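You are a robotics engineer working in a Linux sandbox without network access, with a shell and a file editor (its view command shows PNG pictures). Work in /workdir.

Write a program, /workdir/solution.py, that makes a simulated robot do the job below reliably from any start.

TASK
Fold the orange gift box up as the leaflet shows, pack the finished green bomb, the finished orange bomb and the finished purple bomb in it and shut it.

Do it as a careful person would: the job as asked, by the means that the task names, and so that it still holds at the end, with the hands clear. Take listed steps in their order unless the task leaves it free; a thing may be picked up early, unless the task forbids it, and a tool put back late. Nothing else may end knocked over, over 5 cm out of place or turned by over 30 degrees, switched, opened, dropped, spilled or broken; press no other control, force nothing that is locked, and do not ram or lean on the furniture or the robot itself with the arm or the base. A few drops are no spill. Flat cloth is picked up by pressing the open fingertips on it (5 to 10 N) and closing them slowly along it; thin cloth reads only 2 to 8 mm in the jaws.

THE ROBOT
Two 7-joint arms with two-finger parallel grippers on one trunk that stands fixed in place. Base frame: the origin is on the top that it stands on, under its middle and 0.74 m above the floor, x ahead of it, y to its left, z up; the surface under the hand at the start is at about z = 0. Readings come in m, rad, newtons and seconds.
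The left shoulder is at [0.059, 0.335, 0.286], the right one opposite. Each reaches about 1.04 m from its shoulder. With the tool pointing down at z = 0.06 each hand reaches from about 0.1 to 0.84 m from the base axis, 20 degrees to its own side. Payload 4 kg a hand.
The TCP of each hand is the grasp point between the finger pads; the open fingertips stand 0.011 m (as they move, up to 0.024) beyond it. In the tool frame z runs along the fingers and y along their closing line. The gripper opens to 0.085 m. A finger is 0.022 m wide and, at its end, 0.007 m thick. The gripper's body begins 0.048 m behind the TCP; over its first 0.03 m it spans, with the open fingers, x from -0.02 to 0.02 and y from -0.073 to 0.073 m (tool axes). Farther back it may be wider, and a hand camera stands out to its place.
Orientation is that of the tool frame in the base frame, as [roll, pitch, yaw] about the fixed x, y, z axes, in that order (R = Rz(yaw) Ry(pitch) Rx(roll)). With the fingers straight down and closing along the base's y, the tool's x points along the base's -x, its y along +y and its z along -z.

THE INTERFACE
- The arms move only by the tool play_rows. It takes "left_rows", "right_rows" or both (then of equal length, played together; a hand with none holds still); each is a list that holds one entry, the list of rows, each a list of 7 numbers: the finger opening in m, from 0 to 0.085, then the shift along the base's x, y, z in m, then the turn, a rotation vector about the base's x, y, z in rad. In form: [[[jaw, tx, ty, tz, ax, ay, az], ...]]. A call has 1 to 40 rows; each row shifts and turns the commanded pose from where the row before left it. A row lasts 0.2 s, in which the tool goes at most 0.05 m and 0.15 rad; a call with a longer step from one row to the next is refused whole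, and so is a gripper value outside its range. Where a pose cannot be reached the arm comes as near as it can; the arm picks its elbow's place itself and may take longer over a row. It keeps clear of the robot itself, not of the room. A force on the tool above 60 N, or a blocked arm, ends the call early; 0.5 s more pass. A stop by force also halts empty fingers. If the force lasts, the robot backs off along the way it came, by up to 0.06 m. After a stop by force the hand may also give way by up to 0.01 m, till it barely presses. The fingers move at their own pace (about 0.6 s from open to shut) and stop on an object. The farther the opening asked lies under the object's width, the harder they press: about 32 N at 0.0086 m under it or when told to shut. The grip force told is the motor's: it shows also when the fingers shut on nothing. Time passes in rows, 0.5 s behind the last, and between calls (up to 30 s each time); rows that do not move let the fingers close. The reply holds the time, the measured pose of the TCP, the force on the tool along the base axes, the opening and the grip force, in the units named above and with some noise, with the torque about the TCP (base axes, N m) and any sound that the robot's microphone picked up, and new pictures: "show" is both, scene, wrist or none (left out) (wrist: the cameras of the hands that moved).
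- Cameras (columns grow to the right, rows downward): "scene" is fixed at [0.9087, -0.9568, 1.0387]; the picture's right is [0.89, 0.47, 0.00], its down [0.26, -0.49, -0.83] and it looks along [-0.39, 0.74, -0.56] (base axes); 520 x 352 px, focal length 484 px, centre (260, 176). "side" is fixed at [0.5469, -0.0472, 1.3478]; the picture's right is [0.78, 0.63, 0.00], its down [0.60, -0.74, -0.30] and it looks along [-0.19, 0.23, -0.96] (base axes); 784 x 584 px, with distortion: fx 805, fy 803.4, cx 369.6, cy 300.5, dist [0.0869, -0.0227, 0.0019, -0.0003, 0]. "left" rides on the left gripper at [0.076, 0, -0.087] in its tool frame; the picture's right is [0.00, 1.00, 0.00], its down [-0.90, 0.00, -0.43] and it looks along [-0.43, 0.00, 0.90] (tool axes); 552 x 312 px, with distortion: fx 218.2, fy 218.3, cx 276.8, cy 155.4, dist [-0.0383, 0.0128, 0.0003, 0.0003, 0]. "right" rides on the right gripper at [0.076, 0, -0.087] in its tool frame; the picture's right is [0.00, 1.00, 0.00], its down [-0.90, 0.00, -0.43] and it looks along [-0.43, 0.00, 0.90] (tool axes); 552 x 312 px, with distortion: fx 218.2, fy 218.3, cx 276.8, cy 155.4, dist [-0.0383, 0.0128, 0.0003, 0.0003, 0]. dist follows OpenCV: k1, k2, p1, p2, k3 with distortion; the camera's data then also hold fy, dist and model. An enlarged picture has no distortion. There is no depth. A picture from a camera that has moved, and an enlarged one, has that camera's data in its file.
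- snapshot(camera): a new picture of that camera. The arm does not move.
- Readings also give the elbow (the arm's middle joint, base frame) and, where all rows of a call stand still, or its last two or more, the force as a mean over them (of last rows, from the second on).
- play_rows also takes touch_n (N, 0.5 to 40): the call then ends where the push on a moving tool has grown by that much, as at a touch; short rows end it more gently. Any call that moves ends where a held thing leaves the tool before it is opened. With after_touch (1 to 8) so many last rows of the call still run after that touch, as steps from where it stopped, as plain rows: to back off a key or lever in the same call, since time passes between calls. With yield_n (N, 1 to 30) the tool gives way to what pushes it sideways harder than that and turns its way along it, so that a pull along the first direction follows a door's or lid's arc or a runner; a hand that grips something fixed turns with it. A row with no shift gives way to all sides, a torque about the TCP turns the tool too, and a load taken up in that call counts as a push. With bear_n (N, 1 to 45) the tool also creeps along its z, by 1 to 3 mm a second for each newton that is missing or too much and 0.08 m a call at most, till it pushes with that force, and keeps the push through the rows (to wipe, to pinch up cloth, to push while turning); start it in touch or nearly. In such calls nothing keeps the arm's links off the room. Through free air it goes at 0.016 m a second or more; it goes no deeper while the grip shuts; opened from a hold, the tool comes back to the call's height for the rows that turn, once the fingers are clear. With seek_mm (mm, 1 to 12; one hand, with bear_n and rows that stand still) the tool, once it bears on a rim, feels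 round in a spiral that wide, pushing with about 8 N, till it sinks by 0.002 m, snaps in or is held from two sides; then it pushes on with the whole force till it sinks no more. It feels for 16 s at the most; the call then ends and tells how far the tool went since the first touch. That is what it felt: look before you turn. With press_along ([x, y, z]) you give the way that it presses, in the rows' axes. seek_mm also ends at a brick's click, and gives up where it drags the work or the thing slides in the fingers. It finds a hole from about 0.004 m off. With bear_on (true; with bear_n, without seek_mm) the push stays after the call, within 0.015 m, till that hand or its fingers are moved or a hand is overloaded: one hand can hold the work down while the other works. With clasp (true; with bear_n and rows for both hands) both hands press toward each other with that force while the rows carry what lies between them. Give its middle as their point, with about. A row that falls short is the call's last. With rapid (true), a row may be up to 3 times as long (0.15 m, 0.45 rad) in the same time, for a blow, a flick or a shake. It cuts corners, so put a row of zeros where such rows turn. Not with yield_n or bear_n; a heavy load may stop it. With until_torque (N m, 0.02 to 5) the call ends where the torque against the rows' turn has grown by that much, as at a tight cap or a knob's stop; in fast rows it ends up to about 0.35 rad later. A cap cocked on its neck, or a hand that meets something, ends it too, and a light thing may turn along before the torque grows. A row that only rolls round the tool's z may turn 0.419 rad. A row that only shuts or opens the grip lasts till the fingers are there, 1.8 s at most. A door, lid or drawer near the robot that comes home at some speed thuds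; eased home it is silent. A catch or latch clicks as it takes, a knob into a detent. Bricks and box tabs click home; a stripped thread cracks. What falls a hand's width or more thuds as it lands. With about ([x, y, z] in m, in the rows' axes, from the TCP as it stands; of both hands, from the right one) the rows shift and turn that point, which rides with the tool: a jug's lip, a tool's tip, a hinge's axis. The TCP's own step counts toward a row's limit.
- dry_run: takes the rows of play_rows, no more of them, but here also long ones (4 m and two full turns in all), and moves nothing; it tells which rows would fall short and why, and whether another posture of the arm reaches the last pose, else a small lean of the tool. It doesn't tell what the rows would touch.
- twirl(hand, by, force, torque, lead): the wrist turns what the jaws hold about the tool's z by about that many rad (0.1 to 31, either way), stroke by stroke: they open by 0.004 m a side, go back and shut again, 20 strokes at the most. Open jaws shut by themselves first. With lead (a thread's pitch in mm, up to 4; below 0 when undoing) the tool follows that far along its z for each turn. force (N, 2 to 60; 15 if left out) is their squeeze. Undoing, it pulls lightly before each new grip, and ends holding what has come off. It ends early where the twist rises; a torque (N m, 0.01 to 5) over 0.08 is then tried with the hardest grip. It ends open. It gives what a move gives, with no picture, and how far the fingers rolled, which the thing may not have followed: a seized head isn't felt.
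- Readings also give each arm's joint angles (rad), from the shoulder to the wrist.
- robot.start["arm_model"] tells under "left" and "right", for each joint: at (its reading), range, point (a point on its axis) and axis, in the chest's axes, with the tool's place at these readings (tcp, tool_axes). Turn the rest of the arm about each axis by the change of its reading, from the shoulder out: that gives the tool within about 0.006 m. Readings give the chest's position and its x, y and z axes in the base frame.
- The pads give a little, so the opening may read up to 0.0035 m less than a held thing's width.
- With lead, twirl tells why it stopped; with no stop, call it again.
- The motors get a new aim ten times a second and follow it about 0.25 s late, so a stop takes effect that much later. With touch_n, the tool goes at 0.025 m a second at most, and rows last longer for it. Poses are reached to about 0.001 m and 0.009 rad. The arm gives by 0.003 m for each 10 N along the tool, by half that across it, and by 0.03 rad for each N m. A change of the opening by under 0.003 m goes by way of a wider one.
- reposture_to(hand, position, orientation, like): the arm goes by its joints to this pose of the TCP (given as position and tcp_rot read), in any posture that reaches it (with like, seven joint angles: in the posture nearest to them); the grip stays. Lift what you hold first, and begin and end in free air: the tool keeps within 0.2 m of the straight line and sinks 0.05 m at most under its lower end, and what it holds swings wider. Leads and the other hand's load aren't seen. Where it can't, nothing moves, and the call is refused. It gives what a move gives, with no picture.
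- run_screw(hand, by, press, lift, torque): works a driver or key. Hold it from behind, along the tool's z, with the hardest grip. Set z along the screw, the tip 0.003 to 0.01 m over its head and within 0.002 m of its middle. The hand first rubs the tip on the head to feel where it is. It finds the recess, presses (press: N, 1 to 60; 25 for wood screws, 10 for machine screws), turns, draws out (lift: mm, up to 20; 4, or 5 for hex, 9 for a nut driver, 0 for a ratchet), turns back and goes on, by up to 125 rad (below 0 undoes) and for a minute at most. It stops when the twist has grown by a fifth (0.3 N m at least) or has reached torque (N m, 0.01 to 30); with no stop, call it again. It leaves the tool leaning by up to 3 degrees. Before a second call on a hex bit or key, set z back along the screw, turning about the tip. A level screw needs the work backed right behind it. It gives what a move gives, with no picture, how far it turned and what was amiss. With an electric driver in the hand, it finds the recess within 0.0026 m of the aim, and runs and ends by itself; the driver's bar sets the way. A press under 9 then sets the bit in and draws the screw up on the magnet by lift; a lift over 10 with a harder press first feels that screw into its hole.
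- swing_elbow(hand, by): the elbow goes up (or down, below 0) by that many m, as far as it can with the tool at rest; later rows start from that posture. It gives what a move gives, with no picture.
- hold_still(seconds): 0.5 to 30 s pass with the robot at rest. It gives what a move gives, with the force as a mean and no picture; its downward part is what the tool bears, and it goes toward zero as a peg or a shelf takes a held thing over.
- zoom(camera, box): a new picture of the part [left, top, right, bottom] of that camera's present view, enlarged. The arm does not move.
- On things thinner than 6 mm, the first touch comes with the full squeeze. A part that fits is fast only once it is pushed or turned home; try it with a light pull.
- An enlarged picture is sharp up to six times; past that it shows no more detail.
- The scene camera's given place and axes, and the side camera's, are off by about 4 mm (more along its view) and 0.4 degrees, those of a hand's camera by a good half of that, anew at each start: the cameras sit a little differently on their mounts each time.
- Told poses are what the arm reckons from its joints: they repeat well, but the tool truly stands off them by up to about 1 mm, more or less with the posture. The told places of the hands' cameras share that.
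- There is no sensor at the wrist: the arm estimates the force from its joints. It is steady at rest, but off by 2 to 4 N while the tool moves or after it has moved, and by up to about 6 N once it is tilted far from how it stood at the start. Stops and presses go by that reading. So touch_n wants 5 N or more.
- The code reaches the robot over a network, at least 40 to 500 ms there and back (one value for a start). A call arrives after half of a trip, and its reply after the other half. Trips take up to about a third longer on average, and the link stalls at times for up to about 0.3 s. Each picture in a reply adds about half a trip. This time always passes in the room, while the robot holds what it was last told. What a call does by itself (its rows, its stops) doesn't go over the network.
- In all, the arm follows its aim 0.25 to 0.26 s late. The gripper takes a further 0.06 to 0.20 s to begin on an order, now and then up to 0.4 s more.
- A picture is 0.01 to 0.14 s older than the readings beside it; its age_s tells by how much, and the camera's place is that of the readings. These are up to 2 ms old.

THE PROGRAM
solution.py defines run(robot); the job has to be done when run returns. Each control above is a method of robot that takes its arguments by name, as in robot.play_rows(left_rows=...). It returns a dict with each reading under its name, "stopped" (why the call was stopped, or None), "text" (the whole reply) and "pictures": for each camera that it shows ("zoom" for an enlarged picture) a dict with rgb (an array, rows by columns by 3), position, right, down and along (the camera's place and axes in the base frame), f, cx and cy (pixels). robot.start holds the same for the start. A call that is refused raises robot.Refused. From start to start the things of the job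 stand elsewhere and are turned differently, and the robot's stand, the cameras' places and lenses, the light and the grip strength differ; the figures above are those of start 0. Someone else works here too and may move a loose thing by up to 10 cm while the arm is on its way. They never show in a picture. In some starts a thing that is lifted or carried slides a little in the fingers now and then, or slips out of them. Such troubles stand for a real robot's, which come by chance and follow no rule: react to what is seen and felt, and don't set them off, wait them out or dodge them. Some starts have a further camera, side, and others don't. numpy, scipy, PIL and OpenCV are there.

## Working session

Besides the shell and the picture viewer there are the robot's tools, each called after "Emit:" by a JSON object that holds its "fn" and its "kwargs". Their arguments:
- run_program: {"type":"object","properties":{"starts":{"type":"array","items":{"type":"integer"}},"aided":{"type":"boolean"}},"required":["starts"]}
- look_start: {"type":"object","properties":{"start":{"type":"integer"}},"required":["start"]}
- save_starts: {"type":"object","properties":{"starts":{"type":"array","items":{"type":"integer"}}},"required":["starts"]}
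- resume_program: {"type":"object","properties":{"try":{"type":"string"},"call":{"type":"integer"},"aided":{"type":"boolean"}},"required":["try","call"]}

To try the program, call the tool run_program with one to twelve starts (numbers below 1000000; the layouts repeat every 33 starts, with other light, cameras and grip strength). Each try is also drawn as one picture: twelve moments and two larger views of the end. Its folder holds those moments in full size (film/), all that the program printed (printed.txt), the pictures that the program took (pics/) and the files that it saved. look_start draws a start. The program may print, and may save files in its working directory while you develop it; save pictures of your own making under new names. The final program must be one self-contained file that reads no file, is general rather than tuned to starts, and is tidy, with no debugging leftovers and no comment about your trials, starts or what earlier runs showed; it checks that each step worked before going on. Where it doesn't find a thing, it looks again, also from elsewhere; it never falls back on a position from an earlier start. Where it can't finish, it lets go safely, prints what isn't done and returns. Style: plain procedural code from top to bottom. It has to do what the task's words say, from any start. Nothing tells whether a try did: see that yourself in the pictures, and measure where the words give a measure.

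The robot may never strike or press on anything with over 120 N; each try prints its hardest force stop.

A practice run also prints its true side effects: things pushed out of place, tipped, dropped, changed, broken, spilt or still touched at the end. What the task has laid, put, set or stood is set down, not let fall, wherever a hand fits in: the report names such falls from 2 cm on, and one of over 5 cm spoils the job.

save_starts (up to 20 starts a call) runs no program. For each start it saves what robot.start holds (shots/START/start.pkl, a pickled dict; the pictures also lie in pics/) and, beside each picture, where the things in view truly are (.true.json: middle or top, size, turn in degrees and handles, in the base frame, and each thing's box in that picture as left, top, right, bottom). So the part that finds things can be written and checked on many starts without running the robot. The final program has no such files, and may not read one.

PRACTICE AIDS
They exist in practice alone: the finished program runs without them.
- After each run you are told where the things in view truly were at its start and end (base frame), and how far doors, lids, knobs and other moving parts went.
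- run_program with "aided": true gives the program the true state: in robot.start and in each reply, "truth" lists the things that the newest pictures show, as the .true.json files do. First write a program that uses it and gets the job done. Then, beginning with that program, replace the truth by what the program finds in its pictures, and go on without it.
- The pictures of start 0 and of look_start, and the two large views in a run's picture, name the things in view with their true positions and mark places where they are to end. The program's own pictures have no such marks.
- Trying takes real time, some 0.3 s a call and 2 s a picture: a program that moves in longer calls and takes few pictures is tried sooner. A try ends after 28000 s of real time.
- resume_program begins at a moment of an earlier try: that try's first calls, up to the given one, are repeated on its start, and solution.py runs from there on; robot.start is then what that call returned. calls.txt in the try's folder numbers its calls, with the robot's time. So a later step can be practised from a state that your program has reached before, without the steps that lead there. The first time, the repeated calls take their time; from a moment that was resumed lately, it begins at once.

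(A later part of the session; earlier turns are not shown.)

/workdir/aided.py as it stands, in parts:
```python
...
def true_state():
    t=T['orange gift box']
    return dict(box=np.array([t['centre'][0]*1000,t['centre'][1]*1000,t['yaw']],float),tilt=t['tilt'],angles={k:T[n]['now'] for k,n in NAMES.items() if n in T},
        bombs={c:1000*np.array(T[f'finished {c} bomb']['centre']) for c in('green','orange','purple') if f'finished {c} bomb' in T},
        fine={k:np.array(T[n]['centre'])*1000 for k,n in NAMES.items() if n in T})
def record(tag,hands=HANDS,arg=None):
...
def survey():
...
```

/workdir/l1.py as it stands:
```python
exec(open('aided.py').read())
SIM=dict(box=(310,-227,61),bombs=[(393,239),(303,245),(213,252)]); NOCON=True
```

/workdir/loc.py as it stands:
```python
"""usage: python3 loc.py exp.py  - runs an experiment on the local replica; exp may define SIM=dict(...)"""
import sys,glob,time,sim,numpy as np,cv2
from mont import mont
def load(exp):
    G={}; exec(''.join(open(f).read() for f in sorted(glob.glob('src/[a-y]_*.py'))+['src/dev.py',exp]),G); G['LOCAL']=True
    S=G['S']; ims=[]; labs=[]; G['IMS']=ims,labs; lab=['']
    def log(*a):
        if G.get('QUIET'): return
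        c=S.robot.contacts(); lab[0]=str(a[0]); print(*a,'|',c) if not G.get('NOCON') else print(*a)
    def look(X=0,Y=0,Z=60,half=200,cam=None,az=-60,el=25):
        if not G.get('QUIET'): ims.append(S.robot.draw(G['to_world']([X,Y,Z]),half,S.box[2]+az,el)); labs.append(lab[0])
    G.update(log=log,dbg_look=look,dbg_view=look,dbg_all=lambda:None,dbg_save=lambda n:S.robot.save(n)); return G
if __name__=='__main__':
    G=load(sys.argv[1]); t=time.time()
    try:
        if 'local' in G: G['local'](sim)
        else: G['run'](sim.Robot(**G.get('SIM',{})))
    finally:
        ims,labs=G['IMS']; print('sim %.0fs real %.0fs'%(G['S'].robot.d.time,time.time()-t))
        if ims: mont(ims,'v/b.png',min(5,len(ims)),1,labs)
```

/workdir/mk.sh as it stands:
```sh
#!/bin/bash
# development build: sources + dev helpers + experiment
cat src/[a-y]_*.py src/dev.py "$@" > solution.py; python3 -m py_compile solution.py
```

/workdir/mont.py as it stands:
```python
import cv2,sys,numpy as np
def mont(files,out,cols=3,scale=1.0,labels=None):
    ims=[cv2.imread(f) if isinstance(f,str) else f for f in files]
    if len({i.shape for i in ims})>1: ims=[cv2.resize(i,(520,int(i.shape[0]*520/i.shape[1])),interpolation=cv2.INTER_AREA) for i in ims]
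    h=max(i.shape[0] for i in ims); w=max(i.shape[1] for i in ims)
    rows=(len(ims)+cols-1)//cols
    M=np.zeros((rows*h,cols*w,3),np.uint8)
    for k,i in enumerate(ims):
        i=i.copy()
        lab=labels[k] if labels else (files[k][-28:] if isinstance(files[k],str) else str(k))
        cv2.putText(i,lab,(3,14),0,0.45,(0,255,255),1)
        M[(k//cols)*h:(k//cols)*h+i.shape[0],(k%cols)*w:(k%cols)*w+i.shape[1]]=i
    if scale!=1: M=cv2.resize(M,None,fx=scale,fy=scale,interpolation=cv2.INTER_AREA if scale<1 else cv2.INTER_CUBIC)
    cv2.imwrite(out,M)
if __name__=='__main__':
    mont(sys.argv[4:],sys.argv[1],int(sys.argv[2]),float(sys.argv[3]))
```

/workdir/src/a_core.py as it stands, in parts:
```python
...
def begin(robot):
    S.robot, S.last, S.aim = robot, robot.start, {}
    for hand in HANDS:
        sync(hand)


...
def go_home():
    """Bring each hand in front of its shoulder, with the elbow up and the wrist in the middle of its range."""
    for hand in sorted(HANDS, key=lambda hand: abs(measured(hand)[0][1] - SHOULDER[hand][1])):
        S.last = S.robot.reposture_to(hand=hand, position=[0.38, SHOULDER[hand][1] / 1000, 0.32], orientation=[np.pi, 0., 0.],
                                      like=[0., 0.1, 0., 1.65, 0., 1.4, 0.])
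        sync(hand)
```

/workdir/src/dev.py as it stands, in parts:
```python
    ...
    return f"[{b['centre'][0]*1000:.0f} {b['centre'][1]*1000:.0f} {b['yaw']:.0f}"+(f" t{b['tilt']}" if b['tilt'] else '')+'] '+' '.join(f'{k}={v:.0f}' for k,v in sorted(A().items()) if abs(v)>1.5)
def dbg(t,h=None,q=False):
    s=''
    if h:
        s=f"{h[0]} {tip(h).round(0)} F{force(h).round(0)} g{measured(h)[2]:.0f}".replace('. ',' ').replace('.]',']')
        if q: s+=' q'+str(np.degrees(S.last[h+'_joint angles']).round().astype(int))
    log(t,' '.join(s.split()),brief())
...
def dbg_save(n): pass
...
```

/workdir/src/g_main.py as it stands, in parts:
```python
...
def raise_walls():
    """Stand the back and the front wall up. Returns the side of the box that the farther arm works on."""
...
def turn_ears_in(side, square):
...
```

```bash
cd /workdir; sed -i "s/for k,n in NAMES.items() if n in T})$/for k,n in NAMES.items() if n in T and not LOCAL})/" aided.py; time python3 loc.py l1.py 2>&1 | cut -c1-150 | grep -v '^hold\|^touched' | tail -70
```

```text
layout 6
lifted r [-348 -303 360] F[-0 -0 -0] g0 [310 -227 61] 
stood l [ -48 -303 360] F[-0 -0 -0] g0 [310 -227 61] 
held l [ -48 -303 360] F[-0 -0 -0] g0 [310 -227 61] 
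held l [ -48 -303 360] F[-0 -0 -0] g0 [310 -227 61] 
lifted l [ -48 -303 360] F[-0 -0 -0] g0 [310 -227 61] 
stood r [-348 -303 360] F[-0 -0 -0] g0 [310 -227 61] 
held r [-348 -303 360] F[-0 -0 -0] g0 [310 -227 61] 
held r [-348 -303 360] F[-0 -0 -0] g0 [310 -227 61] 
room -49, 27 at [ 395. -194.   91.]  [310 -227 61] 
pushed to [ 366.6 -246.3   67.8] l [-45 299 220] F[-0 -0 -0] g0 [366 -242 69] 
pushed to [ 394.6 -166.8   90.5] r [-260 -28 220] F[-0 0 -0] g0 [398 -167 89] 
lifted r [ -40 -138 3] F[-0 0 -0] g0 [397 -167 89] FW=19
== creasing the front wall  [398 -167 89] FW=19
room 15, 0 at [ 397.5 -167.    88.8]  [398 -167 89] FW=19
== creasing the back wall  [393 -167 89 t23] BW=23 FW=19
room 14, 0 at [ 393.3 -166.8   88.9]  [393 -167 89 t23] BW=23 FW=19
stood l [112 229 110] F[ 0 0 -0] g0 [429 -166 81] BW=50 FW=19 LIW=2
held l [49 12 22] F[-2 4 7] g0 [430 -166 80] BW=113 FW=19 LIW=2 TF=-91
== standing the back wall up  [433 -165 81] BW=65 FW=19 TF=-53
room -13, 27 at [ 395. -192.   91.]  [433 -165 81] BW=65 FW=19 TF=-53
held l [50 14 24] F[ 1 12 17] g0 [432 -167 82] BW=155 FW=19 LBE=-10 RBE=-10 TF=-52
== standing the back wall up  [433 -167 82] BW=95 FW=19 TF=-53
room -13, 27 at [ 395. -192.   91.]  [433 -167 82] BW=95 FW=19 TF=-53
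held l [ 30 -15 26] F[-0 -3 17] g0 [428 -169 84] BW=95 FW=147 LFE=-5 LIW=2 RFE=-5 TF=-53
== standing the front wall up  [428 -169 84] BW=95 FW=89 TF=-53
ear l [ 24 -510 220] F[ 0 0 -0] g0 [428 -169 84] BW=95 FW=89 TF=-53
ear l [ 24 -510 220] F[ 0 0 -0] g0 [428 -169 84] BW=95 FW=89 TF=-53
room 3, 31 at [ 405. -174.   88.]  [428 -169 84] BW=95 FW=89 TF=-53
carried to [ 405. -174.   88.] r [ 30 -51 200] F[ 0 -0 -0] g36 [405 -174 88] BW=95 FW=89 TF=-53
ear l [78 29 14] F[12 -1 -1] g0 [416 -204 87] BW=92 FW=89 RBE=108 RLW=3 TF=-53
ear l [ 73 -29 15] F[ 0 -0 -0] g0 [417 -199 87] BW=92 FW=89 RBE=61 RLW=3 TF=-53
== turning the ears in  [417 -199 87] BW=93 FW=89 RBE=55 RLW=3 TF=-53
ear l [ 24 -462 220] F[ 0 0 -0] g0 [417 -199 87] BW=93 FW=89 RBE=55 RLW=3 TF=-53
ear l [ 24 -462 220] F[ 0 0 -0] g0 [417 -199 87] BW=93 FW=89 RBE=55 RLW=3 TF=-53
room 15, 0 at [ 417.2 -198.7   87.1]  [417 -199 87] BW=93 FW=89 RBE=55 RLW=3 TF=-53
ear l [72 30 15] F[ 1 -2 0] g0 [418 -197 87] BW=86 FW=89 RBE=163 RLW=11 TF=-53
ear l [ 72 -30 15] F[1 3 0] g0 [418 -198 87] BW=92 FW=81 RBE=118 RFE=161 RLW=11 TF=-53
== turning the ears in  [418 -197 87] BW=92 FW=89 RBE=118 RFE=91 RLW=11 TF=-53
ear r [-401 -457 220] F[-0 0 -0] g0 [418 -197 87] BW=92 FW=89 RBE=118 RFE=91 RLW=11 TF=-53
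ear r [-401 -457 220] F[-0 0 -0] g0 [418 -197 87] BW=92 FW=89 RBE=118 RFE=91 RLW=11 TF=-53
room -32, 35 at [ 365. -166.   91.]  [418 -197 87] BW=92 FW=89 RBE=118 RFE=91 RLW=11 TF=-53
carried to [ 365. -166.   91.] r [ 30 -51 200] F[ 0 -0 -0] g36 [365 -166 91] BW=92 FW=89 RBE=116 RFE=91 RLW=11 TF=-53
ear r [-73 28 16] F[-1 -4 1] g0 [366 -163 91] BW=83 FW=89 LBE=154 LLW=3 RBE=115 RFE=91 RLW=11 TF=-53
ear r [-73 -28 15] F[-2 3 1] g0 [366 -161 91] BW=92 FW=81 LBE=89 LFE=154 LLW=3 RBE=115 RFE=91 RLW=11 TF=-53
== turning the ears in  [366 -161 91] BW=92 FW=89 LBE=89 LFE=87 LLW=3 RBE=115 RFE=91 RLW=11 TF=-53
lifted r [-365 -419 220] F[ 0 -0 -0] g0 [366 -161 91] BW=92 FW=89 LBE=89 LFE=87 LLW=3 RBE=115 RFE=91 RLW=11 TF=-53
edge r [-365 -419 220] F[ 0 -0 -0] g0 [366 -161 91] BW=92 FW=89 LBE=89 LFE=87 LLW=3 RBE=115 RFE=91 RLW=11 TF=-53
rolled r [-365 -419 220] F[ 0 -0 -0] g0 [366 -161 91] BW=92 FW=89 LBE=89 LFE=87 LLW=3 RBE=115 RFE=91 RLW=11 TF=-53
down r [-365 -419 220] F[ 0 -0 -0] g0 [366 -161 91] BW=92 FW=89 LBE=89 LFE=87 LLW=3 RBE=115 RFE=91 RLW=11 TF=-53
room 38, 0 at [ 365.7 -161.5   91.3]  [366 -161 91] BW=92 FW=89 LBE=89 LFE=87 LLW=3 RBE=115 RFE=91 RLW=11 TF=-53
lifted r [-267 -22 4] F[ 0 -0 -0] g0 [366 -160 91] BW=92 FW=89 LBE=89 LFE=87 LIW=4 LLW=3 LOW=15 RBE=115 RFE=91 RLW=11 TF=-53
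== creasing a side flap  [366 -161 91] BW=92 FW=89 LBE=89 LFE=87 LIW=4 LLW=3 LOW=14 RBE=115 RFE=91 RLW=11 TF=-53
room 38, 0 at [ 365.7 -160.7   91.2]  [366 -161 91] BW=92 FW=89 LBE=89 LFE=87 LIW=4 LLW=3 LOW=14 RBE=115 RFE=91 RLW=11 TF=-53
edge r [-126 -10 115] F[-3 -0 -0] g0 [366 -160 91] BW=66 FW=89 LBE=87 LFE=89 LIW=19 LLW=84 LOW=80 LWT=4 RBE=115 RFE=91 RLW=11 TF=-53
rolled r [-101 -11 44] F[ 6 -7 25] g15 [365 -160 91] BW=77 FW=89 L=8 LBE=89 LFE=89 LIW=114 LLW=97 LOW=89 LWT=51 RBE=115 RFE=91 RLW=11 TF=-53
down r [-103 -14 37] F[ 1 -18 51] g10 [364 -160 91] BW=78 FW=88 L=16 LBE=91 LFE=89 LIW=118 LLW=92 LOW=90 LWT=57 RBE=115 RFE=91 RLW=11 TF=-53
== rolling a side wall  [364 -160 91] BW=80 FW=89 L=3 LBE=87 LFE=87 LIW=71 LLW=54 LOW=59 LWT=34 RBE=115 RFE=91 RLW=11 TF=-53
room 36, 0 at [ 364.2 -160.3   90.7]  [364 -160 91] BW=80 FW=89 L=3 LBE=87 LFE=87 LIW=71 LLW=54 LOW=59 LWT=34 RBE=115 RFE=91 RLW=11 TF=-53
edge r [-125 -10 115] F[ 0 0 -0] g0 [364 -160 91] BW=80 FW=89 L=3 LBE=87 LFE=87 LIW=71 LLW=54 LOW=59 LWT=34 RBE=115 RFE=91 RLW=11 TF=-53
  STOP the force passed its limit 
rolling a side wall: the force passed its limit; trying again
FAILED rolling a side wall: the force passed its limit  [364 -160 91] BW=85 FW=89 L=3 LBE=93 LFE=87 LIW=28 LLW=56 LOW=65 LWT=79 RBE=115 RFE=91 RLW=11 
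== rolling a side wall  [364 -159 91] BW=81 FW=89 L=3 LBE=87 LFE=87 LIW=41 LLW=54 LOW=60 LWT=62 RBE=115 RFE=91 RLW=11 TF=-53
Not done: rolling a side wall
end  [364 -159 91] BW=81 FW=89 L=3 LBE=87 LFE=87 LIW=41 LLW=54 LOW=60 LWT=62 RBE=115 RFE=91 RLW=11 TF=-53
clock 592.6199999998101 {'green': array([398., -34.,  26.]), 'orange': array([405.,  56.,  26.]), 'purple': array([413., 146.,  26.])}
sim 593s real 55s
real	0m55.821s
user	0m54.499s
sys	0m1.504s
```

```bash
cd /workdir; sed -i 's/^def dbg(t,h=None,q=False):/def dbg(t,h=None,q=False):\n    if S.rehearsal is not None: return/' src/dev.py; grep -h -i "curl\|BW=[23]" runs/030*/log.txt | head -8 | cut -c1-200; cat > l1.py <<'E'
exec(open('aided.py').read())
SIM=dict(box=(395,-167,89),bombs=[(393,239),(303,245),(213,252)])
def run(robot):
    begin(robot); go_home(); survey(); s=raise_walls(); dbg_save('walls'); turn_ears_in(s,False)
E
python3 loc.py l1.py 2>&1 | cut -c1-330 | head -32
```

```text
curled r [-39 -17 131] F[-1 -3 2] g0 [321 -188 91 t57] BW=57 FW=32
uncurled r [ -40 -137 99] F[-0 0 -1] g0 [340 -187 91 t22] BW=22 FW=19
hold r [-178 -1 5] F[ 2 2 41] g81 q[-36 41 -7 129 -35 29 -25] [344 -187 91] BW=20 FW=18
wing l [110 -13 118] F[ 2 -0 2] g0 [345 -187 91] BW=20 FW=18 L=7 LIW=2 LWT=-2 RLW=4
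layout 7 | 
room 15, 0 at [ 395. -167.   89.]  [395 -167 89]  | 
hold l [-26 100 8] F[ 0 0 33] g0 [395 -167 89]  | BW:l+pad=17 BW:l-pad=16
touched r [ -40 -138 0] F[-0 0 0] g0 [395 -167 89]  | BW:l+pad=17 BW:l-pad=16 r+pad:table=3 r-pad:table=3
lifted r [ -40 -138 3] F[-0 0 -0] g0 [394 -167 89] FW=19 | BW:l+pad=19 BW:l-pad=16 r+pad:table=4 r-pad:table=4 FW:r+pad=9 FW:r-pad=14
== creasing the front wall  [394 -167 89] FW=19 | BW:l+pad=18 BW:l-pad=15
room 14, 0 at [ 394.2 -167.4   88.8]  [394 -167 89] FW=19 | 
hold l [-26 100 8] F[ 0 0 33] g0 [394 -167 89] FW=19 | BW:l+pad=17 BW:l-pad=16
== creasing the back wall  [390 -167 89 t23] BW=23 FW=19 | BW:l+pad=22 BW:l-pad=16 FW:r+pad=2 FW:r-pad=2
room 14, 0 at [ 390.  -167.1   88.9]  [390 -167 89 t23] BW=23 FW=19 | 
hold r [-178 0 7] F[ 1 1 38] g75 [395 -167 89] BW=23 FW=19 | LIW:r-pad=19 LIW:r+pad=19
stood l [112 229 110] F[ 0 0 -0] g0 [426 -166 81] BW=50 FW=19 LIW=2 | LIW:r+pad=19 LIW:r-pad=28 RLW:l-fol=12 r+pad:table=13 LBE:LOW=3 L:l-fol=2 TF:l-link=2 TF:lpalm=2 TF:l-cpl=2
held l [49 12 22] F[-2 4 7] g0 [427 -166 80] BW=113 FW=19 LIW=2 TF=-91 | r+pad:table=8 LIW:r+pad=3 LIW:r-pad=25 TF:lbody=2 TF:lvis=14 L:l-drv=3 BW:l-fol=4
== standing the back wall up  [429 -166 81] BW=65 FW=19 TF=-53 | r+pad:table=7 BW:l-fol=4 TF:lvis=5 LIW:r+pad=8 LIW:r-pad=24 TF:lbody=1 TF:lpalm=1 TF:l-drv=1
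room -1, 27 at [ 400. -192.   91.]  [429 -166 81] BW=65 FW=19 TF=-53 | 
hold r [-178 0 7] F[ 1 0 38] g76 [429 -166 81] BW=65 FW=19 TF=-53 | LIW:r+pad=20 LIW:r-pad=20
held l [50 14 24] F[ 1 12 17] g0 [429 -167 82] BW=155 FW=19 LBE=-10 RBE=-10 TF=-52 | LIW:r+pad=19 LIW:r-pad=19 TF:lbody=1 TF:lvis=2 L:l-cpl=2 BW:l-fol=4 BW:l-pad=21 RBE:ROW=33 RBE:base=71 LBE:base=71 LBE:LOW=33
== standing the back wall up  [429 -168 82] BW=95 FW=19 TF=-53 | RBE:base=70 LBE:base=71 BW:l-pad=20 RBE:ROW=33 LBE:LOW=33 LIW:r+pad=22 LIW:r-pad=22 BW:l-fol=1
room -1, 27 at [ 400. -192.   91.]  [429 -168 82] BW=95 FW=19 TF=-53 | 
hold r [-178 0 7] F[ 1 0 38] g76 [429 -168 82] BW=95 FW=19 TF=-53 | LIW:r+pad=20 LIW:r-pad=20
held l [ 30 -15 26] F[-0 -3 17] g0 [424 -170 84] BW=95 FW=147 LFE=-5 RFE=-5 TF=-53 | LIW:r+pad=19 LIW:r-pad=19 !REACHl=701 FW:l+pad=15 FW:l-pad=2 RFE:ROW=22 RFE:base=38 LFE:base=38 LFE:LOW=22
== standing the front wall up  [424 -170 84] BW=95 FW=89 TF=-53 | RFE:base=38 LFE:base=38 FW:l+pad=14 FW:l-pad=2 RFE:ROW=21 LFE:LOW=22 LIW:r+pad=17 LIW:r-pad=17
room 7, 31 at [ 410. -180.   91.]  [424 -170 84] BW=95 FW=89 TF=-53 | 
carried to [ 410. -180.   91.] r [ 30 -51 200] F[ 0 -0 -0] g36 [410 -180 91] BW=95 FW=89 TF=-53 | FW:r+pad=34 FW:r-pad=34
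hold r [-20 1 6] F[-0 1 39] g68 [410 -180 91] BW=95 FW=89 TF=-53 | base:r+pad=19 base:r-pad=20
ear l [78 29 14] F[11 -1 -1] g0 [421 -207 91] BW=89 FW=89 RBE=109 RLW=3 TF=-53 | base:r+pad=19 base:r-pad=34 RLW:l+drv=3 RBE:l+link=4 L:rcube=4 RBE:l+fol=28 RBE:ROW=30 RBE:l+pad=43 RBE:base=6 BW:l+pad=9
ear l [ 73 -29 15] F[ 0 -0 -0] g0 [422 -203 91] BW=92 FW=89 RBE=64 RLW=3 TF=-53 | base:r+pad=16 base:r-pad=20 RBE:l+pad=18 RBE:base=2 RBE:ROW=1
== turning the ears in  [422 -203 91] BW=92 FW=89 RBE=64 RLW=3 TF=-53 | base:r+pad=17 base:r-pad=17
room 19, 0 at [ 422.2 -202.5   90.9]  [422 -203 91] BW=92 FW=89 RBE=64 RLW=3 TF=-53 | 
hold r [-20 1 6] F[-0 1 39] g68 [422 -203 91] BW=92 FW=89 RBE=64 RLW=3 TF=-53 | base:r+pad=19 base:r-pad=20
ear l [72 30 15] F[ 2 -3 1] g0 [423 -201 91] BW=83 FW=89 RBE=160 RLW=11 TF=-53 | base:r+pad=19 base:r-pad=20 RBE:ROW=2 RLW:l+drv=8 RLW:l+cpl=1 RBE:l+pad=5 RBE:base=2
ear l [ 72 -30 15] F[1 3 0] g0 [424 -202 91] BW=92 FW=81 RBE=95 RFE=161 RLW=11 TF=-53 | base:r+pad=17 base:r-pad=18 RBE:l+pad=4 RBE:base=1 RFE:l+pad=6 RFE:ROW=2 RFE:base=1
```

```bash
cd /workdir; ./mk.sh aided.py; grep -n -A22 "def stand_back\|def lift_back\|def raise_back" old/d_fold_045.py | head -50; grep -h "wing\|stood\|held" runs/03[1-5]*/log.txt | head -12 | cut -c1-160
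```

```text
48:def raise_back_wall(side, pusher):
49-    """Stand the back wall up by the root of the lid's wing, then fold it far over so that it stays upright."""
50-    def push(X, Y, Z, back=0):
51-        return at(side, X, Y, Z, 180, 10, -back, y=-7)
52-
53-    def by_wing(a):
54-        if a <= 80:
55-            return push(110, 51 + 164 * cos(a), 160 * sin(a) - 24)
56-        return push(110, 52 + 136 * cos(a), 2 + 136 * sin(a))
57-
58-    def by_wall(a):
59-        return push(50, 52 + 52 * cos(a), 2 + 52 * sin(a), np.interp(a, [110, 150], [20, 10]))
60-
61-    move(pusher, [push(112, 226, 150), push(110, 226, 16)] + [by_wing(a) for a in range(14, 123, 4)])
62-    dbg('wing', pusher)
63-    behind = [push(112, 222, 110), push(112, 222, 30), push(60, 215, 30), push(50, 150, 35, 5), push(50, 100, 45, 15), by_wall(90)]
64-    move(pusher, [by_wing(a) for a in range(114, 49, -8)] + behind[:3])
65-    dbg('behind', pusher)
66-    dbg_view(az=-10)
67-    move(pusher, behind[3:] + [by_wall(a) for a in range(95, 131, 5)], step=12)
68-    dbg('130', pusher)
69-    move(pusher, [by_wall(a) for a in range(132, 160, 3)])
70-    dbg('over', pusher)
  STOP stopped in row 2 (left hand): the held thing left the tool; the commanded pose is now the measured one 
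  STOP stopped in row 5 (left hand): the held thing left the tool; the commanded pose is now the measured one 
  STOP stopped in row 2 (right hand): the held thing left the tool; the commanded pose is now the measured one 
```

Emit:
{"fn": "run_program", "kwargs": {"starts": [7,6,0,16], "aided": true}}

```text
start 7: the program ran to its end; ended at 677 s after 249 calls; force stops 1, the hardest at 60 N; side effects: none; picture: runs/049_start7/film.png
truly, at the start (base frame, m): orange gift box middle [0.344, -0.185, 0.001], turned 91.0 degrees; finished green bomb middle [0.198, 0.213, 0.038], turned -178.0 degrees; orange gift box inside top [0.34, -0.185, 0.003], turned 91.0 degrees; finished orange bomb middle [0.185, 0.124, 0.038], turned 160.0 degrees; finished purple bomb middle [0.173, 0.035, 0.038], turned 177.0 degrees; orange gift box front wall middle [0.429, -0.184, 0.001], turned to 0.0 degrees (shut 90.0, open 0.0); orange gift box left front ear middle [0.429, -0.311, 0.001], turned to -0.0 degrees (shut 90.0, open 0.0); orange gift box left outer wall middle [0.346, -0.327, 0.001], turned to -0.0 degrees (shut 90.0, open 0.0); orange gift box back wall middle [0.258, -0.187, 0.001], turned to -0.0 degrees (shut 90.0, open 0.0); orange gift box right front ear middle [0.426, -0.057, 0.001], turned to -0.0 degrees (shut 90.0, open 0.0); orange gift box left wall top middle [0.346, -0.364, 0.001], turned to -0.0 degrees (shut 90.0, open 0.0); orange gift box left back ear middle [0.262, -0.313, 0.001], turned to 0.0 degrees (shut 90.0, open 0.0); orange gift box right outer wall middle [0.342, -0.044, 0.001], turned to -0.0 degrees (shut 90.0, open 0.0); orange gift box right inner wall middle [0.341, 0.029, 0.001], turned to -0.0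 degrees (shut 90.0, open 0.0); orange gift box left inner wall middle [0.347, -0.4, 0.001], turned to -0.0 degrees (shut 90.0, open 0.0); orange gift box right wall top middle [0.341, -0.007, 0.001], turned to -0.0 degrees (shut 90.0, open 0.0)
truly, at the end (base frame, m): orange gift box middle [0.371, -0.2, 0.001], turned 94.0 degrees; finished green bomb middle [0.197, 0.216, 0.038], turned -178.0 degrees; orange gift box inside top [0.367, -0.2, 0.003], turned 94.0 degrees; finished orange bomb middle [0.184, 0.126, 0.038], turned 160.0 degrees; finished purple bomb middle [0.171, 0.037, 0.038], turned 177.0 degrees; orange gift box tuck flap middle [0.292, -0.205, 0.199], turned to -2.9 degrees (shut 90.0, open 0.0); orange gift box left lid wing middle [0.311, -0.326, 0.118], turned to -1.2 degrees (shut 90.0, open 0.0); orange gift box left inner wall middle [0.379, -0.325, 0.081], turned to 57.9 degrees (shut 90.0, open 0.0); orange gift box lid middle [0.304, -0.204, 0.119], turned to 0.3 degrees (shut 90.0, open 0.0); orange gift box left wall top middle [0.381, -0.35, 0.057], turned to 33.0 degrees (shut 90.0, open 0.0); orange gift box left back ear middle [0.344, -0.306, 0.037], turned to 88.9 degrees (shut 90.0, open 0.0); orange gift box left front ear middle [0.407, -0.301, 0.034], turned to 92.5 degrees (shut 90.0, open 0.0); orange gift box left outer wall middle [0.379, -0.328, 0.028], turned to 50.4 degrees (shut 90.0, open 0.0); orange gift box front wall middle [0.422, -0.196, 0.035], turned to 89.2 degrees (shut 90.0, open 0.0); orange gift box back wall middle [0.315, -0.203, 0.035], turned to 82.2 degrees (shut 90.0, open 0.0); orange gift box right lid wing middle [0.295, -0.082, 0.118], turned to 0.0 degrees (shut 90.0, open 0.0)
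truly, parts that move: orange gift box front wall turns from 90 (shut) to 0 (open) degrees: 0 at the start, 0 to 151.5 on the way, 89.2 at the end; orange gift box left front ear turns from 90 (shut) to 0 (open) degrees: -0 at the start, -32.9 to 161.7 on the way, 92.5 at the end; orange gift box left outer wall turns from 90 (shut) to 0 (open) degrees: -0 at the start, -0 to 90.5 on the way, 50.4 at the end; orange gift box back wall turns from 90 (shut) to 0 (open) degrees: -0 at the start, -0 to 151.6 on the way, 82.2 at the end; orange gift box right front ear turns from 90 (shut) to 0 (open) degrees: -0 at the start, -32.9 to 162 on the way, 85.4 at the end; orange gift box left wall top turns from 90 (shut) to 0 (open) degrees: -0 at the start, -1.9 to 79.7 on the way, 33 at the end; orange gift box left back ear turns from 90 (shut) to 0 (open) degrees: 0 at the start, -34.8 to 152.6 on the way, 88.9 at the end; orange gift box right outer wall turns from 90 (shut) to 0 (open) degrees: -0 at the start, -0 to 0.8 on the way, 0.1 at the end
turning the ears in: stopped in row 10 (right hand): the force on the tool passed its limit at 60 N (the readings are from after the stop); the commanded pose is now the measured one; trying again
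Not done: rolling a side wall

start 6: the program ran to its end; ended at 666 s after 233 calls; force stops 1, the hardest at 60 N; side effects: none; picture: runs/049_start6/film.png
truly, at the start (base frame, m): orange gift box middle [0.31, -0.227, 0.001], turned 61.0 degrees; finished green bomb middle [0.393, 0.239, 0.038], turned 96.0 degrees; orange gift box inside top [0.307, -0.225, 0.003], turned 61.0 degrees; finished orange bomb middle [0.303, 0.245, 0.038], turned 74.0 degrees; finished purple bomb middle [0.213, 0.252, 0.038], turned 91.0 degrees; orange gift box right front ear middle [0.445, -0.156, 0.001], turned to -0.0 degrees (shut 90.0, open 0.0); orange gift box right outer wall middle [0.379, -0.103, 0.001], turned to -0.0 degrees (shut 90.0, open 0.0); orange gift box right wall top middle [0.397, -0.07, 0.001], turned to -0.0 degrees (shut 90.0, open 0.0); orange gift box front wall middle [0.385, -0.268, 0.001], turned to 0.0 degrees (shut 90.0, open 0.0); orange gift box right inner wall middle [0.415, -0.039, 0.001], turned to -0.0 degrees (shut 90.0, open 0.0); orange gift box right back ear middle [0.299, -0.075, 0.001], turned to 0.0 degrees (shut 90.0, open 0.0); orange gift box back wall middle [0.236, -0.185, 0.001], turned to -0.0 degrees (shut 90.0, open 0.0); orange gift box left front ear middle [0.322, -0.378, 0.001], turned to -0.0 degrees (shut 90.0, open 0.0); orange gift box right lid wing middle [0.222, -0.037, 0.001], turned to 0.0 degrees (shut 90.0, open 0.0); gift board middle [0.303, 0.245, 0.006], turned 86.0 degrees; orange gift box left outer wall middle [0.242, -0.35, 0.001], turned to -0.0 degrees (shut 90.0, open 0.0)
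truly, at the end (base frame, m): orange gift box middle [0.361, -0.198, 0.001], turned 91.0 degrees; finished green bomb middle [0.393, 0.239, 0.038], turned 96.0 degrees; orange gift box inside top [0.357, -0.198, 0.003], turned 91.0 degrees; finished orange bomb middle [0.303, 0.245, 0.038], turned 74.0 degrees; finished purple bomb middle [0.213, 0.252, 0.038], turned 91.0 degrees; orange gift box left lid wing middle [0.275, -0.322, 0.113], turned to 5.3 degrees (shut 90.0, open 0.0); orange gift box tuck flap middle [0.24, -0.2, 0.188], turned to -3.8 degrees (shut 90.0, open 0.0); orange gift box left inner wall middle [0.364, -0.319, 0.078], turned to 52.7 degrees (shut 90.0, open 0.0); orange gift box left wall top middle [0.365, -0.348, 0.058], turned to 43.8 degrees (shut 90.0, open 0.0); orange gift box lid middle [0.27, -0.2, 0.113], turned to -0.7 degrees (shut 90.0, open 0.0); orange gift box left back ear middle [0.322, -0.308, 0.039], turned to 76.2 degrees (shut 90.0, open 0.0); orange gift box left front ear middle [0.392, -0.302, 0.034], turned to 89.4 degrees (shut 90.0, open 0.0); orange gift box left outer wall middle [0.364, -0.326, 0.028], turned to 51.1 degrees (shut 90.0, open 0.0); orange gift box front wall middle [0.412, -0.197, 0.035], turned to 90.3 degrees (shut 90.0, open 0.0); orange gift box back wall middle [0.299, -0.199, 0.034], turned to 70.5 degrees (shut 90.0, open 0.0); gift board middle [0.303, 0.245, 0.006], turned 86.0 degrees
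truly, parts that move: orange gift box right front ear turns from 90 (shut) to 0 (open) degrees: -0 at the start, -48.1 to 162.1 on the way, 95 at the end; orange gift box right outer wall turns from 90 (shut) to 0 (open) degrees: -0 at the start, -0 to 0.9 on the way, 0.2 at the end; orange gift box right wall top turns from 90 (shut) to 0 (open) degrees: -0 at the start, -0 to 0.4 on the way, 0.2 at the end; orange gift box front wall turns from 90 (shut) to 0 (open) degrees: 0 at the start, 0 to 155.2 on the way, 90.3 at the end; orange gift box right inner wall turns from 90 (shut) to 0 (open) degrees: -0 at the start, -0.2 to -0 on the way, -0.2 at the end; orange gift box right back ear turns from 90 (shut) to 0 (open) degrees: 0 at the start, -52.9 to 153.4 on the way, 85.5 at the end; orange gift box back wall turns from 90 (shut) to 0 (open) degrees: -0 at the start, -0.1 to 156.1 on the way, 70.5 at the end; orange gift box left front ear turns from 90 (shut) to 0 (open) degrees: -0 at the start, -48.1 to 161.1 on the way, 89.4 at the end
turning the ears in: stopped in row 22 (right hand): the force on the tool passed its limit at 60 N (the readings are from after the stop); the commanded pose is now the measured one; trying again
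Not done: rolling a side wall

start 0: the program ran to its end; ended at 647 s after 231 calls; force stops 0; side effects: none; picture: runs/049_start0/film.png
truly, at the start (base frame, m): orange gift box middle [0.319, 0.187, 0.001], turned 115.0 degrees; finished green bomb middle [0.327, 0.549, 0.038], turned 84.0 degrees; orange gift box inside top [0.315, 0.185, 0.003], turned 115.0 degrees; finished orange bomb middle [0.24, 0.574, 0.038], turned 62.0 degrees; finished purple bomb middle [0.154, 0.599, 0.038], turned 79.0 degrees; orange gift box left outer wall middle [0.379, 0.059, 0.001], turned to -0.0 degrees (shut 90.0, open 0.0); orange gift box left wall top middle [0.395, 0.026, 0.001], turned to -0.0 degrees (shut 90.0, open 0.0); orange gift box left back ear middle [0.297, 0.037, 0.001], turned to 0.0 degrees (shut 90.0, open 0.0); orange gift box left inner wall middle [0.411, -0.007, 0.001], turned to -0.0 degrees (shut 90.0, open 0.0); orange gift box left front ear middle [0.449, 0.108, 0.001], turned to -0.0 degrees (shut 90.0, open 0.0); orange gift box back wall middle [0.242, 0.15, 0.001], turned to -0.0 degrees (shut 90.0, open 0.0); orange gift box left lid wing middle [0.218, 0.004, 0.001], turned to 0.0 degrees (shut 90.0, open 0.0); orange gift box front wall middle [0.396, 0.223, 0.001], turned to 0.0 degrees (shut 90.0, open 0.0); orange gift box lid middle [0.166, 0.115, 0.001], turned to -0.0 degrees (shut 90.0, open 0.0); orange gift box right back ear middle [0.189, 0.266, 0.001], turned to 0.0 degrees (shut 90.0, open 0.0); orange gift box right outer wall middle [0.258, 0.315, 0.001], turned to -0.0 degrees (shut 90.0, open 0.0)
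truly, at the end (base frame, m): orange gift box middle [0.381, 0.175, 0.001], turned 89.0 degrees; finished green bomb middle [0.327, 0.549, 0.038], turned 84.0 degrees; orange gift box inside top [0.377, 0.175, 0.003], turned 89.0 degrees; finished orange bomb middle [0.24, 0.574, 0.038], turned 62.0 degrees; finished purple bomb middle [0.154, 0.599, 0.038], turned 79.0 degrees; orange gift box right lid wing middle [0.308, 0.299, 0.117], turned to 4.7 degrees (shut 90.0, open 0.0); orange gift box tuck flap middle [0.284, 0.176, 0.195], turned to -3.1 degrees (shut 90.0, open 0.0); orange gift box right inner wall middle [0.383, 0.296, 0.077], turned to 60.4 degrees (shut 90.0, open 0.0); orange gift box right wall top middle [0.384, 0.325, 0.058], turned to 38.6 degrees (shut 90.0, open 0.0); orange gift box lid middle [0.304, 0.176, 0.117], turned to -0.5 degrees (shut 90.0, open 0.0); orange gift box right back ear middle [0.346, 0.279, 0.038], turned to 92.6 degrees (shut 90.0, open 0.0); orange gift box right front ear middle [0.411, 0.278, 0.034], turned to 91.3 degrees (shut 90.0, open 0.0); orange gift box right outer wall middle [0.383, 0.303, 0.028], turned to 51.3 degrees (shut 90.0, open 0.0); orange gift box front wall middle [0.432, 0.174, 0.035], turned to 90.5 degrees (shut 90.0, open 0.0); orange gift box back wall middle [0.322, 0.176, 0.035], turned to 77.4 degrees (shut 90.0, open 0.0); orange gift box left lid wing middle [0.302, 0.053, 0.117], turned to 1.0 degrees (shut 90.0, open 0.0)
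truly, parts that move: orange gift box left outer wall turns from 90 (shut) to 0 (open) degrees: -0 at the start, -0 to 0.5 on the way, 0.2 at the end; orange gift box left wall top turns from 90 (shut) to 0 (open) degrees: -0 at the start, -0 to 0.3 on the way, 0.1 at the end; orange gift box left back ear turns from 90 (shut) to 0 (open) degrees: 0 at the start, -43.7 to 159.2 on the way, 93 at the end; orange gift box left inner wall turns from 90 (shut) to 0 (open) degrees: -0 at the start, -0.1 to -0 on the way, -0.1 at the end; orange gift box left front ear turns from 90 (shut) to 0 (open) degrees: -0 at the start, -42.1 to 156.3 on the way, 91.7 at the end; orange gift box back wall turns from 90 (shut) to 0 (open) degrees: -0 at the start, -0 to 153.7 on the way, 77.4 at the end; orange gift box left lid wing turns from 90 (shut) to 0 (open) degrees: 0 at the start, 0 to 2.8 on the way, 1 at the end; orange gift box front wall turns from 90 (shut) to 0 (open) degrees: 0 at the start, 0 to 153.7 on the way, 90.5 at the end
creasing the front wall: a pose is out of reach; trying again
Not done: rolling a side wall

start 16: the program ran to its end; ended at 718 s after 231 calls; force stops 0; side effects: none; picture: runs/049_start16/film.png
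truly, at the start (base frame, m): orange gift box middle [0.305, -0.148, 0.001], turned 85.0 degrees; finished green bomb middle [0.319, 0.365, 0.038], turned 162.0 degrees; orange gift box inside top [0.301, -0.148, 0.003], turned 85.0 degrees; finished orange bomb middle [0.276, 0.286, 0.038], turned 140.0 degrees; finished purple bomb middle [0.233, 0.207, 0.038], turned 157.0 degrees; orange gift box right front ear middle [0.4, -0.029, 0.001], turned to -0.0 degrees (shut 90.0, open 0.0); orange gift box front wall middle [0.39, -0.155, 0.001], turned to 0.0 degrees (shut 90.0, open 0.0); orange gift box right outer wall middle [0.317, -0.007, 0.001], turned to -0.0 degrees (shut 90.0, open 0.0); orange gift box right wall top middle [0.32, 0.03, 0.001], turned to -0.0 degrees (shut 90.0, open 0.0); orange gift box right inner wall middle [0.323, 0.066, 0.001], turned to -0.0 degrees (shut 90.0, open 0.0); orange gift box left front ear middle [0.378, -0.281, 0.001], turned to -0.0 degrees (shut 90.0, open 0.0); orange gift box right back ear middle [0.232, -0.015, 0.001], turned to 0.0 degrees (shut 90.0, open 0.0); orange gift box back wall middle [0.22, -0.141, 0.001], turned to -0.0 degrees (shut 90.0, open 0.0); gift board middle [0.276, 0.286, 0.006], turned 152.0 degrees; orange gift box left outer wall middle [0.294, -0.289, 0.001], turned to -0.0 degrees (shut 90.0, open 0.0); orange gift box left wall top middle [0.29, -0.326, 0.001], turned to -0.0 degrees (shut 90.0, open 0.0)
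truly, at the end (base frame, m): orange gift box middle [0.37, -0.184, 0.001], turned 89.0 degrees; finished green bomb middle [0.319, 0.365, 0.038], turned 162.0 degrees; orange gift box inside top [0.366, -0.184, 0.003], turned 89.0 degrees; finished orange bomb middle [0.276, 0.286, 0.038], turned 140.0 degrees; finished purple bomb middle [0.233, 0.207, 0.038], turned 157.0 degrees; orange gift box tuck flap middle [0.283, -0.183, 0.197], turned to -1.6 degrees (shut 90.0, open 0.0); orange gift box left lid wing middle [0.298, -0.305, 0.118], turned to 3.5 degrees (shut 90.0, open 0.0); orange gift box left inner wall middle [0.368, -0.304, 0.077], turned to 60.9 degrees (shut 90.0, open 0.0); orange gift box left wall top middle [0.368, -0.333, 0.058], turned to 38.7 degrees (shut 90.0, open 0.0); orange gift box lid middle [0.298, -0.183, 0.118], turned to -0.2 degrees (shut 90.0, open 0.0); orange gift box left back ear middle [0.334, -0.29, 0.037], turned to 82.5 degrees (shut 90.0, open 0.0); orange gift box left front ear middle [0.397, -0.288, 0.034], turned to 89.4 degrees (shut 90.0, open 0.0); orange gift box left outer wall middle [0.368, -0.312, 0.028], turned to 51.4 degrees (shut 90.0, open 0.0); orange gift box front wall middle [0.421, -0.184, 0.035], turned to 90.4 degrees (shut 90.0, open 0.0); orange gift box back wall middle [0.312, -0.183, 0.035], turned to 80.1 degrees (shut 90.0, open 0.0); gift board middle [0.276, 0.286, 0.006], turned 152.0 degrees
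truly, parts that move: orange gift box right front ear turns from 90 (shut) to 0 (open) degrees: -0 at the start, -43.3 to 159.7 on the way, 94.1 at the end; orange gift box front wall turns from 90 (shut) to 0 (open) degrees: 0 at the start, 0 to 153.9 on the way, 90.4 at the end; orange gift box right outer wall turns from 90 (shut) to 0 (open) degrees: -0 at the start, -0 to 0.6 on the way, 0.3 at the end; orange gift box right wall top turns from 90 (shut) to 0 (open) degrees: -0 at the start, -0 to 0.5 on the way, 0.3 at the end; orange gift box right inner wall turns from 90 (shut) to 0 (open) degrees: -0 at the start, -0.2 to -0 on the way, -0.2 at the end; orange gift box left front ear turns from 90 (shut) to 0 (open) degrees: -0 at the start, -43.3 to 155.9 on the way, 89.4 at the end; orange gift box right back ear turns from 90 (shut) to 0 (open) degrees: 0 at the start, -45.4 to 172 on the way, 83 at the end; orange gift box back wall turns from 90 (shut) to 0 (open) degrees: -0 at the start, -0 to 154.1 on the way, 80.1 at the end
Not done: rolling a side wall
```

```bash
cd /workdir; for s in 7 0; do echo; cat runs/049_start$s/log.txt | grep -v '^hold\|^room [0-9]*, 0 at' | sed 's/\. / /g; s/  */ /g' | cut -c1-150 | head -44; done
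```

```text
layout 7
touched r [ -39 -136 -0] F[-1 1 1] g0 [344 -187 91] 
lifted r [ -40 -139 2] F[-1 1 0] g0 [344 -187 91] FW=19
== creasing the front wall [344 -186 91] FW=19
 stale ['back', 'lid']
== creasing the back wall [340 -188 91 t22] BW=22 FW=22
room 10, 24 at [ 395 -200 92.] [340 -188 91 t22] BW=22 FW=22
pushed to [ 381.6 -234.2 66.7] l [186 66 220] F[-1 -0 3] g0 [387 -229 70 t21] BW=21 FW=22
pushed to [ 405.3 -144.1 85.7] r [-260 -29 218] F[-0 -0 -1] g0 [421 -140 84 t19] BW=20 FW=22
pushed to [ 397.9 -210.6 90.2] r [259 25 217] F[-3 1 1] g0 [404 -210 88 t19] BW=19 FW=22
pushed to [ 397 -234.4 90.1] r [260 25 217] F[-0 -1 -0] g0 [397 -236 90 t19] BW=19 FW=22
pushed to [ 396.4 -206.4 92.2] r [-260 26 216] F[-2 -0 -2] g0 [396 -205 92 t19] BW=19 FW=22
stood l [112 228 110] F[-1 1 2] g0 [400 -205 92] BW=48 FW=21 LIW=2 LWT=-2
held l [48 8 26] F[ 1 2 13] g0 [403 -206 91] BW=152 FW=21 LBE=-35 LIW=2 LWT=-2 RBE=-35
 STOP stopped in row 3 (right hand): the held thing left the tool; the commanded pose is now the measured one 
 stale ['back', 'lid']
== standing the back wall up [402 -206 92] BW=91 FW=21 LBE=-17 RBE=-17 TF=-3
held l [ 29 -16 26] F[ 2 -2 10] g0 [401 -207 92] BW=91 FW=152 LBE=-17 LFE=-33 LIW=2 LWT=-2 RBE=-17 RFE=-33 TF=-3
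 STOP stopped in row 3 (right hand): the held thing left the tool; the commanded pose is now the measured one 
 stale ['front']
== standing the front wall up [401 -206 92] BW=90 FW=90 LBE=-17 LFE=-16 RBE=-17 RFE=-16 TF=-3
 STOP stopped in row 10 (right hand): the force on the tool passed its limit at 60 N (the readings are from after the stop); the commanded pose is now
FAILED turning the ears in: stopped in row 10 (right hand): the force on the tool passed its limit at 60 N (the readings are from after the stop); the
== turning the ears in [396 -217 97] BW=88 FW=90 LBE=-17 LFE=-16 RBE=-14 RFE=-16 TF=-3
ear l [71 29 14] F[ 3 -4 2] g0 [397 -218 97] BW=81 FW=90 LBE=-17 LFE=-16 RBE=160 RFE=-16 TF=-3
ear l [ 70 -32 14] F[ 1 -2 2] g0 [398 -218 97] BW=80 FW=84 LBE=-17 LFE=-16 RBE=94 RFE=162 TF=-3
 STOP stopped in row 3 (right hand): the held thing left the tool; the commanded pose is now the measured one 
 stale ['front', 'back']
== turning the ears in [397 -218 97] BW=80 FW=84 LBE=-17 LFE=-16 RBE=94 RFE=95 TF=-3
room -6, 30 at [ 365 -188 95.] [397 -218 97] BW=80 FW=84 LBE=-17 LFE=-16 RBE=94 RFE=95 TF=-3
carried to [ 365 -188 95.] r [ 28 -51 200] F[-1 -1 -2] g36 [365 -187 95] BW=80 FW=90 LBE=-17 LFE=-16 RBE=94 RFE=95 TF=-3
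ear r [-75 28 15] F[ 0 -1 2] g0 [366 -188 95] BW=84 FW=90 LBE=152 LFE=-16 RBE=94 RFE=95 TF=-3
ear r [-74 -30 15] F[-0 1 4] g0 [367 -188 95] BW=84 FW=83 LBE=89 LFE=161 RBE=94 RFE=95 TF=-3
 STOP stopped in row 3 (left hand): the held thing left the tool; the commanded pose is now the measured one 
 stale ['front', 'back']
== turning the ears in [367 -189 95] BW=92 FW=91 LBE=89 LFE=94 RBE=94 RFE=95 TF=-3
touched r [-268 -22 0] F[ 0 -0 0] g0 [368 -190 95] BW=92 FW=91 LBE=89 LFE=94 RBE=94 RFE=95 TF=-3
lifted r [-267 -22 3] F[ 0 -0 1] g0 [368 -190 95] BW=92 FW=91 LBE=89 LFE=94 LIW=7 LOW=12 LWT=4 RBE=94 RFE=95 TF=-3
 stale [('outer', -1)]
== creasing a side flap [368 -190 95] BW=91 FW=91 LBE=89 LFE=94 LIW=7 LOW=12 LWT=4 RBE=94 RFE=95 TF=-3
edge r [-124 -10 113] F[-1 1 -1] g0 [369 -191 95] BW=80 FW=91 LBE=89 LFE=94 LIW=12 LOW=80 LWT=10 RBE=94 RFE=95 TF=-3
rolled r [-104 -11 32] F[-1 -2 -2] g11 [369 -191 95] BW=81 FW=91 LBE=92 LFE=92 LIW=105 LOW=90 LWT=70 RBE=94 RFE=95 TF=-3
down r [-106 -12 18] F[-5 -0 8] g8 [369 -191 94] BW=81 FW=91 LBE=90 LFE=90 LIW=111 LOW=90 LWT=69 RBE=94 RFE=95 TF=-3
== rolling a side wall [369 -191 95] BW=81 FW=91 LBE=88 LFE=90 LIW=63 LOW=51 LWT=43 RBE=94 RFE=95 TF=-3

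layout 0
room -57, 27 at [395 192 89.] [319 187 115] 
 STOP a pose is out of reach right hand out of reach, approached as far as the arm can: row 5 (row 5: joint 4 at its end (1 is at the shoulder); short
FAILED creasing the front wall: a pose is out of reach [344 189 108] 
 STOP a pose is out of reach right hand out of reach, approached as far as the arm can: row 4 (row 4: joint 4 at its end (1 is at the shoulder); short
 STOP a pose is out of reach right hand out of reach, approached as far as the arm can: row 4 (row 4: joint 4 at its end (1 is at the shoulder); short
 STOP a pose is out of reach right hand out of reach, approached as far as the arm can: row 4 (row 4: joint 4 at its end (1 is at the shoulder); short
== creasing the front wall [344 189 108] 
room -3, 27 at [395 192 89.] [344 189 108] 
pushed to [358.9 164.4 107.1] r [166 83 218] F[-0 1 -2] g0 [354 168 108] 
pushed to [395.9 174.5 103.2] r [ 45 298 216] F[-0 1 -3] g0 [394 173 104] 
pushed to [392.2 187 90.9] r [-105 245 216] F[-0 1 -1] g0 [393 189 93] 
touched l [ 40 -137 -6] F[ 0 1 -0] g0 [393 191 93] 
lifted l [ 41 -137 1] F[-0 -1 0] g0 [393 192 93] FW=24
== creasing the front wall [393 191 93] FW=24
 stale ['back', 'lid']
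== creasing the back wall [390 193 93 t22] BW=22 FW=24
stood r [-114 232 108] F[ 0 -0 -2] g0 [395 194 93] BW=48 FW=24 RIW=2 RWT=-2
held r [-51 12 22] F[-1 3 6] g0 [396 194 93] BW=154 FW=24 LBE=-44 RBE=-44 RIW=2 RWT=-2
 STOP stopped in row 3 (left hand): the held thing left the tool; the commanded pose is now the measured one 
 stale ['back', 'lid']
== standing the back wall up [396 194 93] BW=92 FW=24 LBE=-23 RBE=-23 TF=-3
held r [-31 -15 22] F[-2 -2 7] g0 [396 193 93] BW=92 FW=154 LBE=-22 LFE=-42 RBE=-22 RFE=-42 RIW=2 RWT=-2 TF=-3
 STOP stopped in row 2 (left hand): the held thing left the tool; the commanded pose is now the measured one 
 stale ['front']
== standing the front wall up [396 193 93] BW=92 FW=92 LBE=-22 LFE=-21 RBE=-22 RFE=-21 TF=-3
ear r [-75 29 13] F[-1 1 -2] g0 [398 195 93] BW=84 FW=92 LBE=159 LFE=-21 RBE=-22 RFE=-21 TF=-3
ear r [-75 -28 13] F[-1 1 -3] g0 [398 195 93] BW=82 FW=86 LBE=93 LFE=156 RBE=-22 RFE=-21 TF=-3
 STOP stopped in row 3 (left hand): the held thing left the tool; the commanded pose is now the measured one 
 stale ['front', 'back']
== turning the ears in [397 194 93] BW=82 FW=86 LBE=93 LFE=92 RBE=-22 RFE=-21 TF=-3
room -21, 28 at [375 166 88.] [397 194 93] BW=82 FW=86 LBE=93 LFE=92 RBE=-22 RFE=-21 TF=-3
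carried to [375 166 88.] l [-30 -51 200] F[-0 0 0] g36 [374 166 88] BW=82 FW=89 LBE=93 LFE=92 RBE=-22 RFE=-21 TF=-3
ear l [73 28 14] F[ 1 -1 -2] g0 [375 167 88] BW=84 FW=89 LBE=93 LFE=92 RBE=158 RFE=-21 TF=-3
ear l [ 73 -30 14] F[ 3 1 -3] g0 [376 167 88] BW=83 FW=85 LBE=93 LFE=92 RBE=93 RFE=162 TF=-3
 STOP stopped in row 3 (right hand): the held thing left the tool; the commanded pose is now the measured one 
 stale ['front', 'back']
== turning the ears in [376 168 88] BW=92 FW=92 LBE=93 LFE=92 RBE=93 RFE=95 TF=-3
touched l [267 -22 0] F[ 0 -1 -0] g0 [377 169 88] BW=92 FW=92 LBE=93 LFE=92 RBE=93 RFE=95 TF=-3
lifted l [269 -22 3] F[-0 -0 0] g0 [378 170 89] BW=92 FW=92 LBE=93 LFE=92 RBE=93 RFE=95 RIW=6 ROW=12 RWT=6 TF=-3
 stale [('outer', 1)]
== creasing a side flap [378 170 89] BW=92 FW=92 LBE=93 LFE=92 RBE=93 RFE=95 RIW=6 ROW=12 RWT=6 TF=-3
edge l [126 -10 113] F[2 0 0] g0 [378 170 89] BW=74 FW=92 LBE=93 LFE=92 RBE=92 RFE=95 RIW=11 RLW=5 ROW=78 RWT=12 TF=-3
rolled l [104 -10 30] F[-4 -1 -5] g12 [379 171 89] BW=74 FW=91 LBE=93 LFE=92 RBE=90 RFE=90 RIW=118 RLW=5 ROW=90 RWT=56 TF=-3
```

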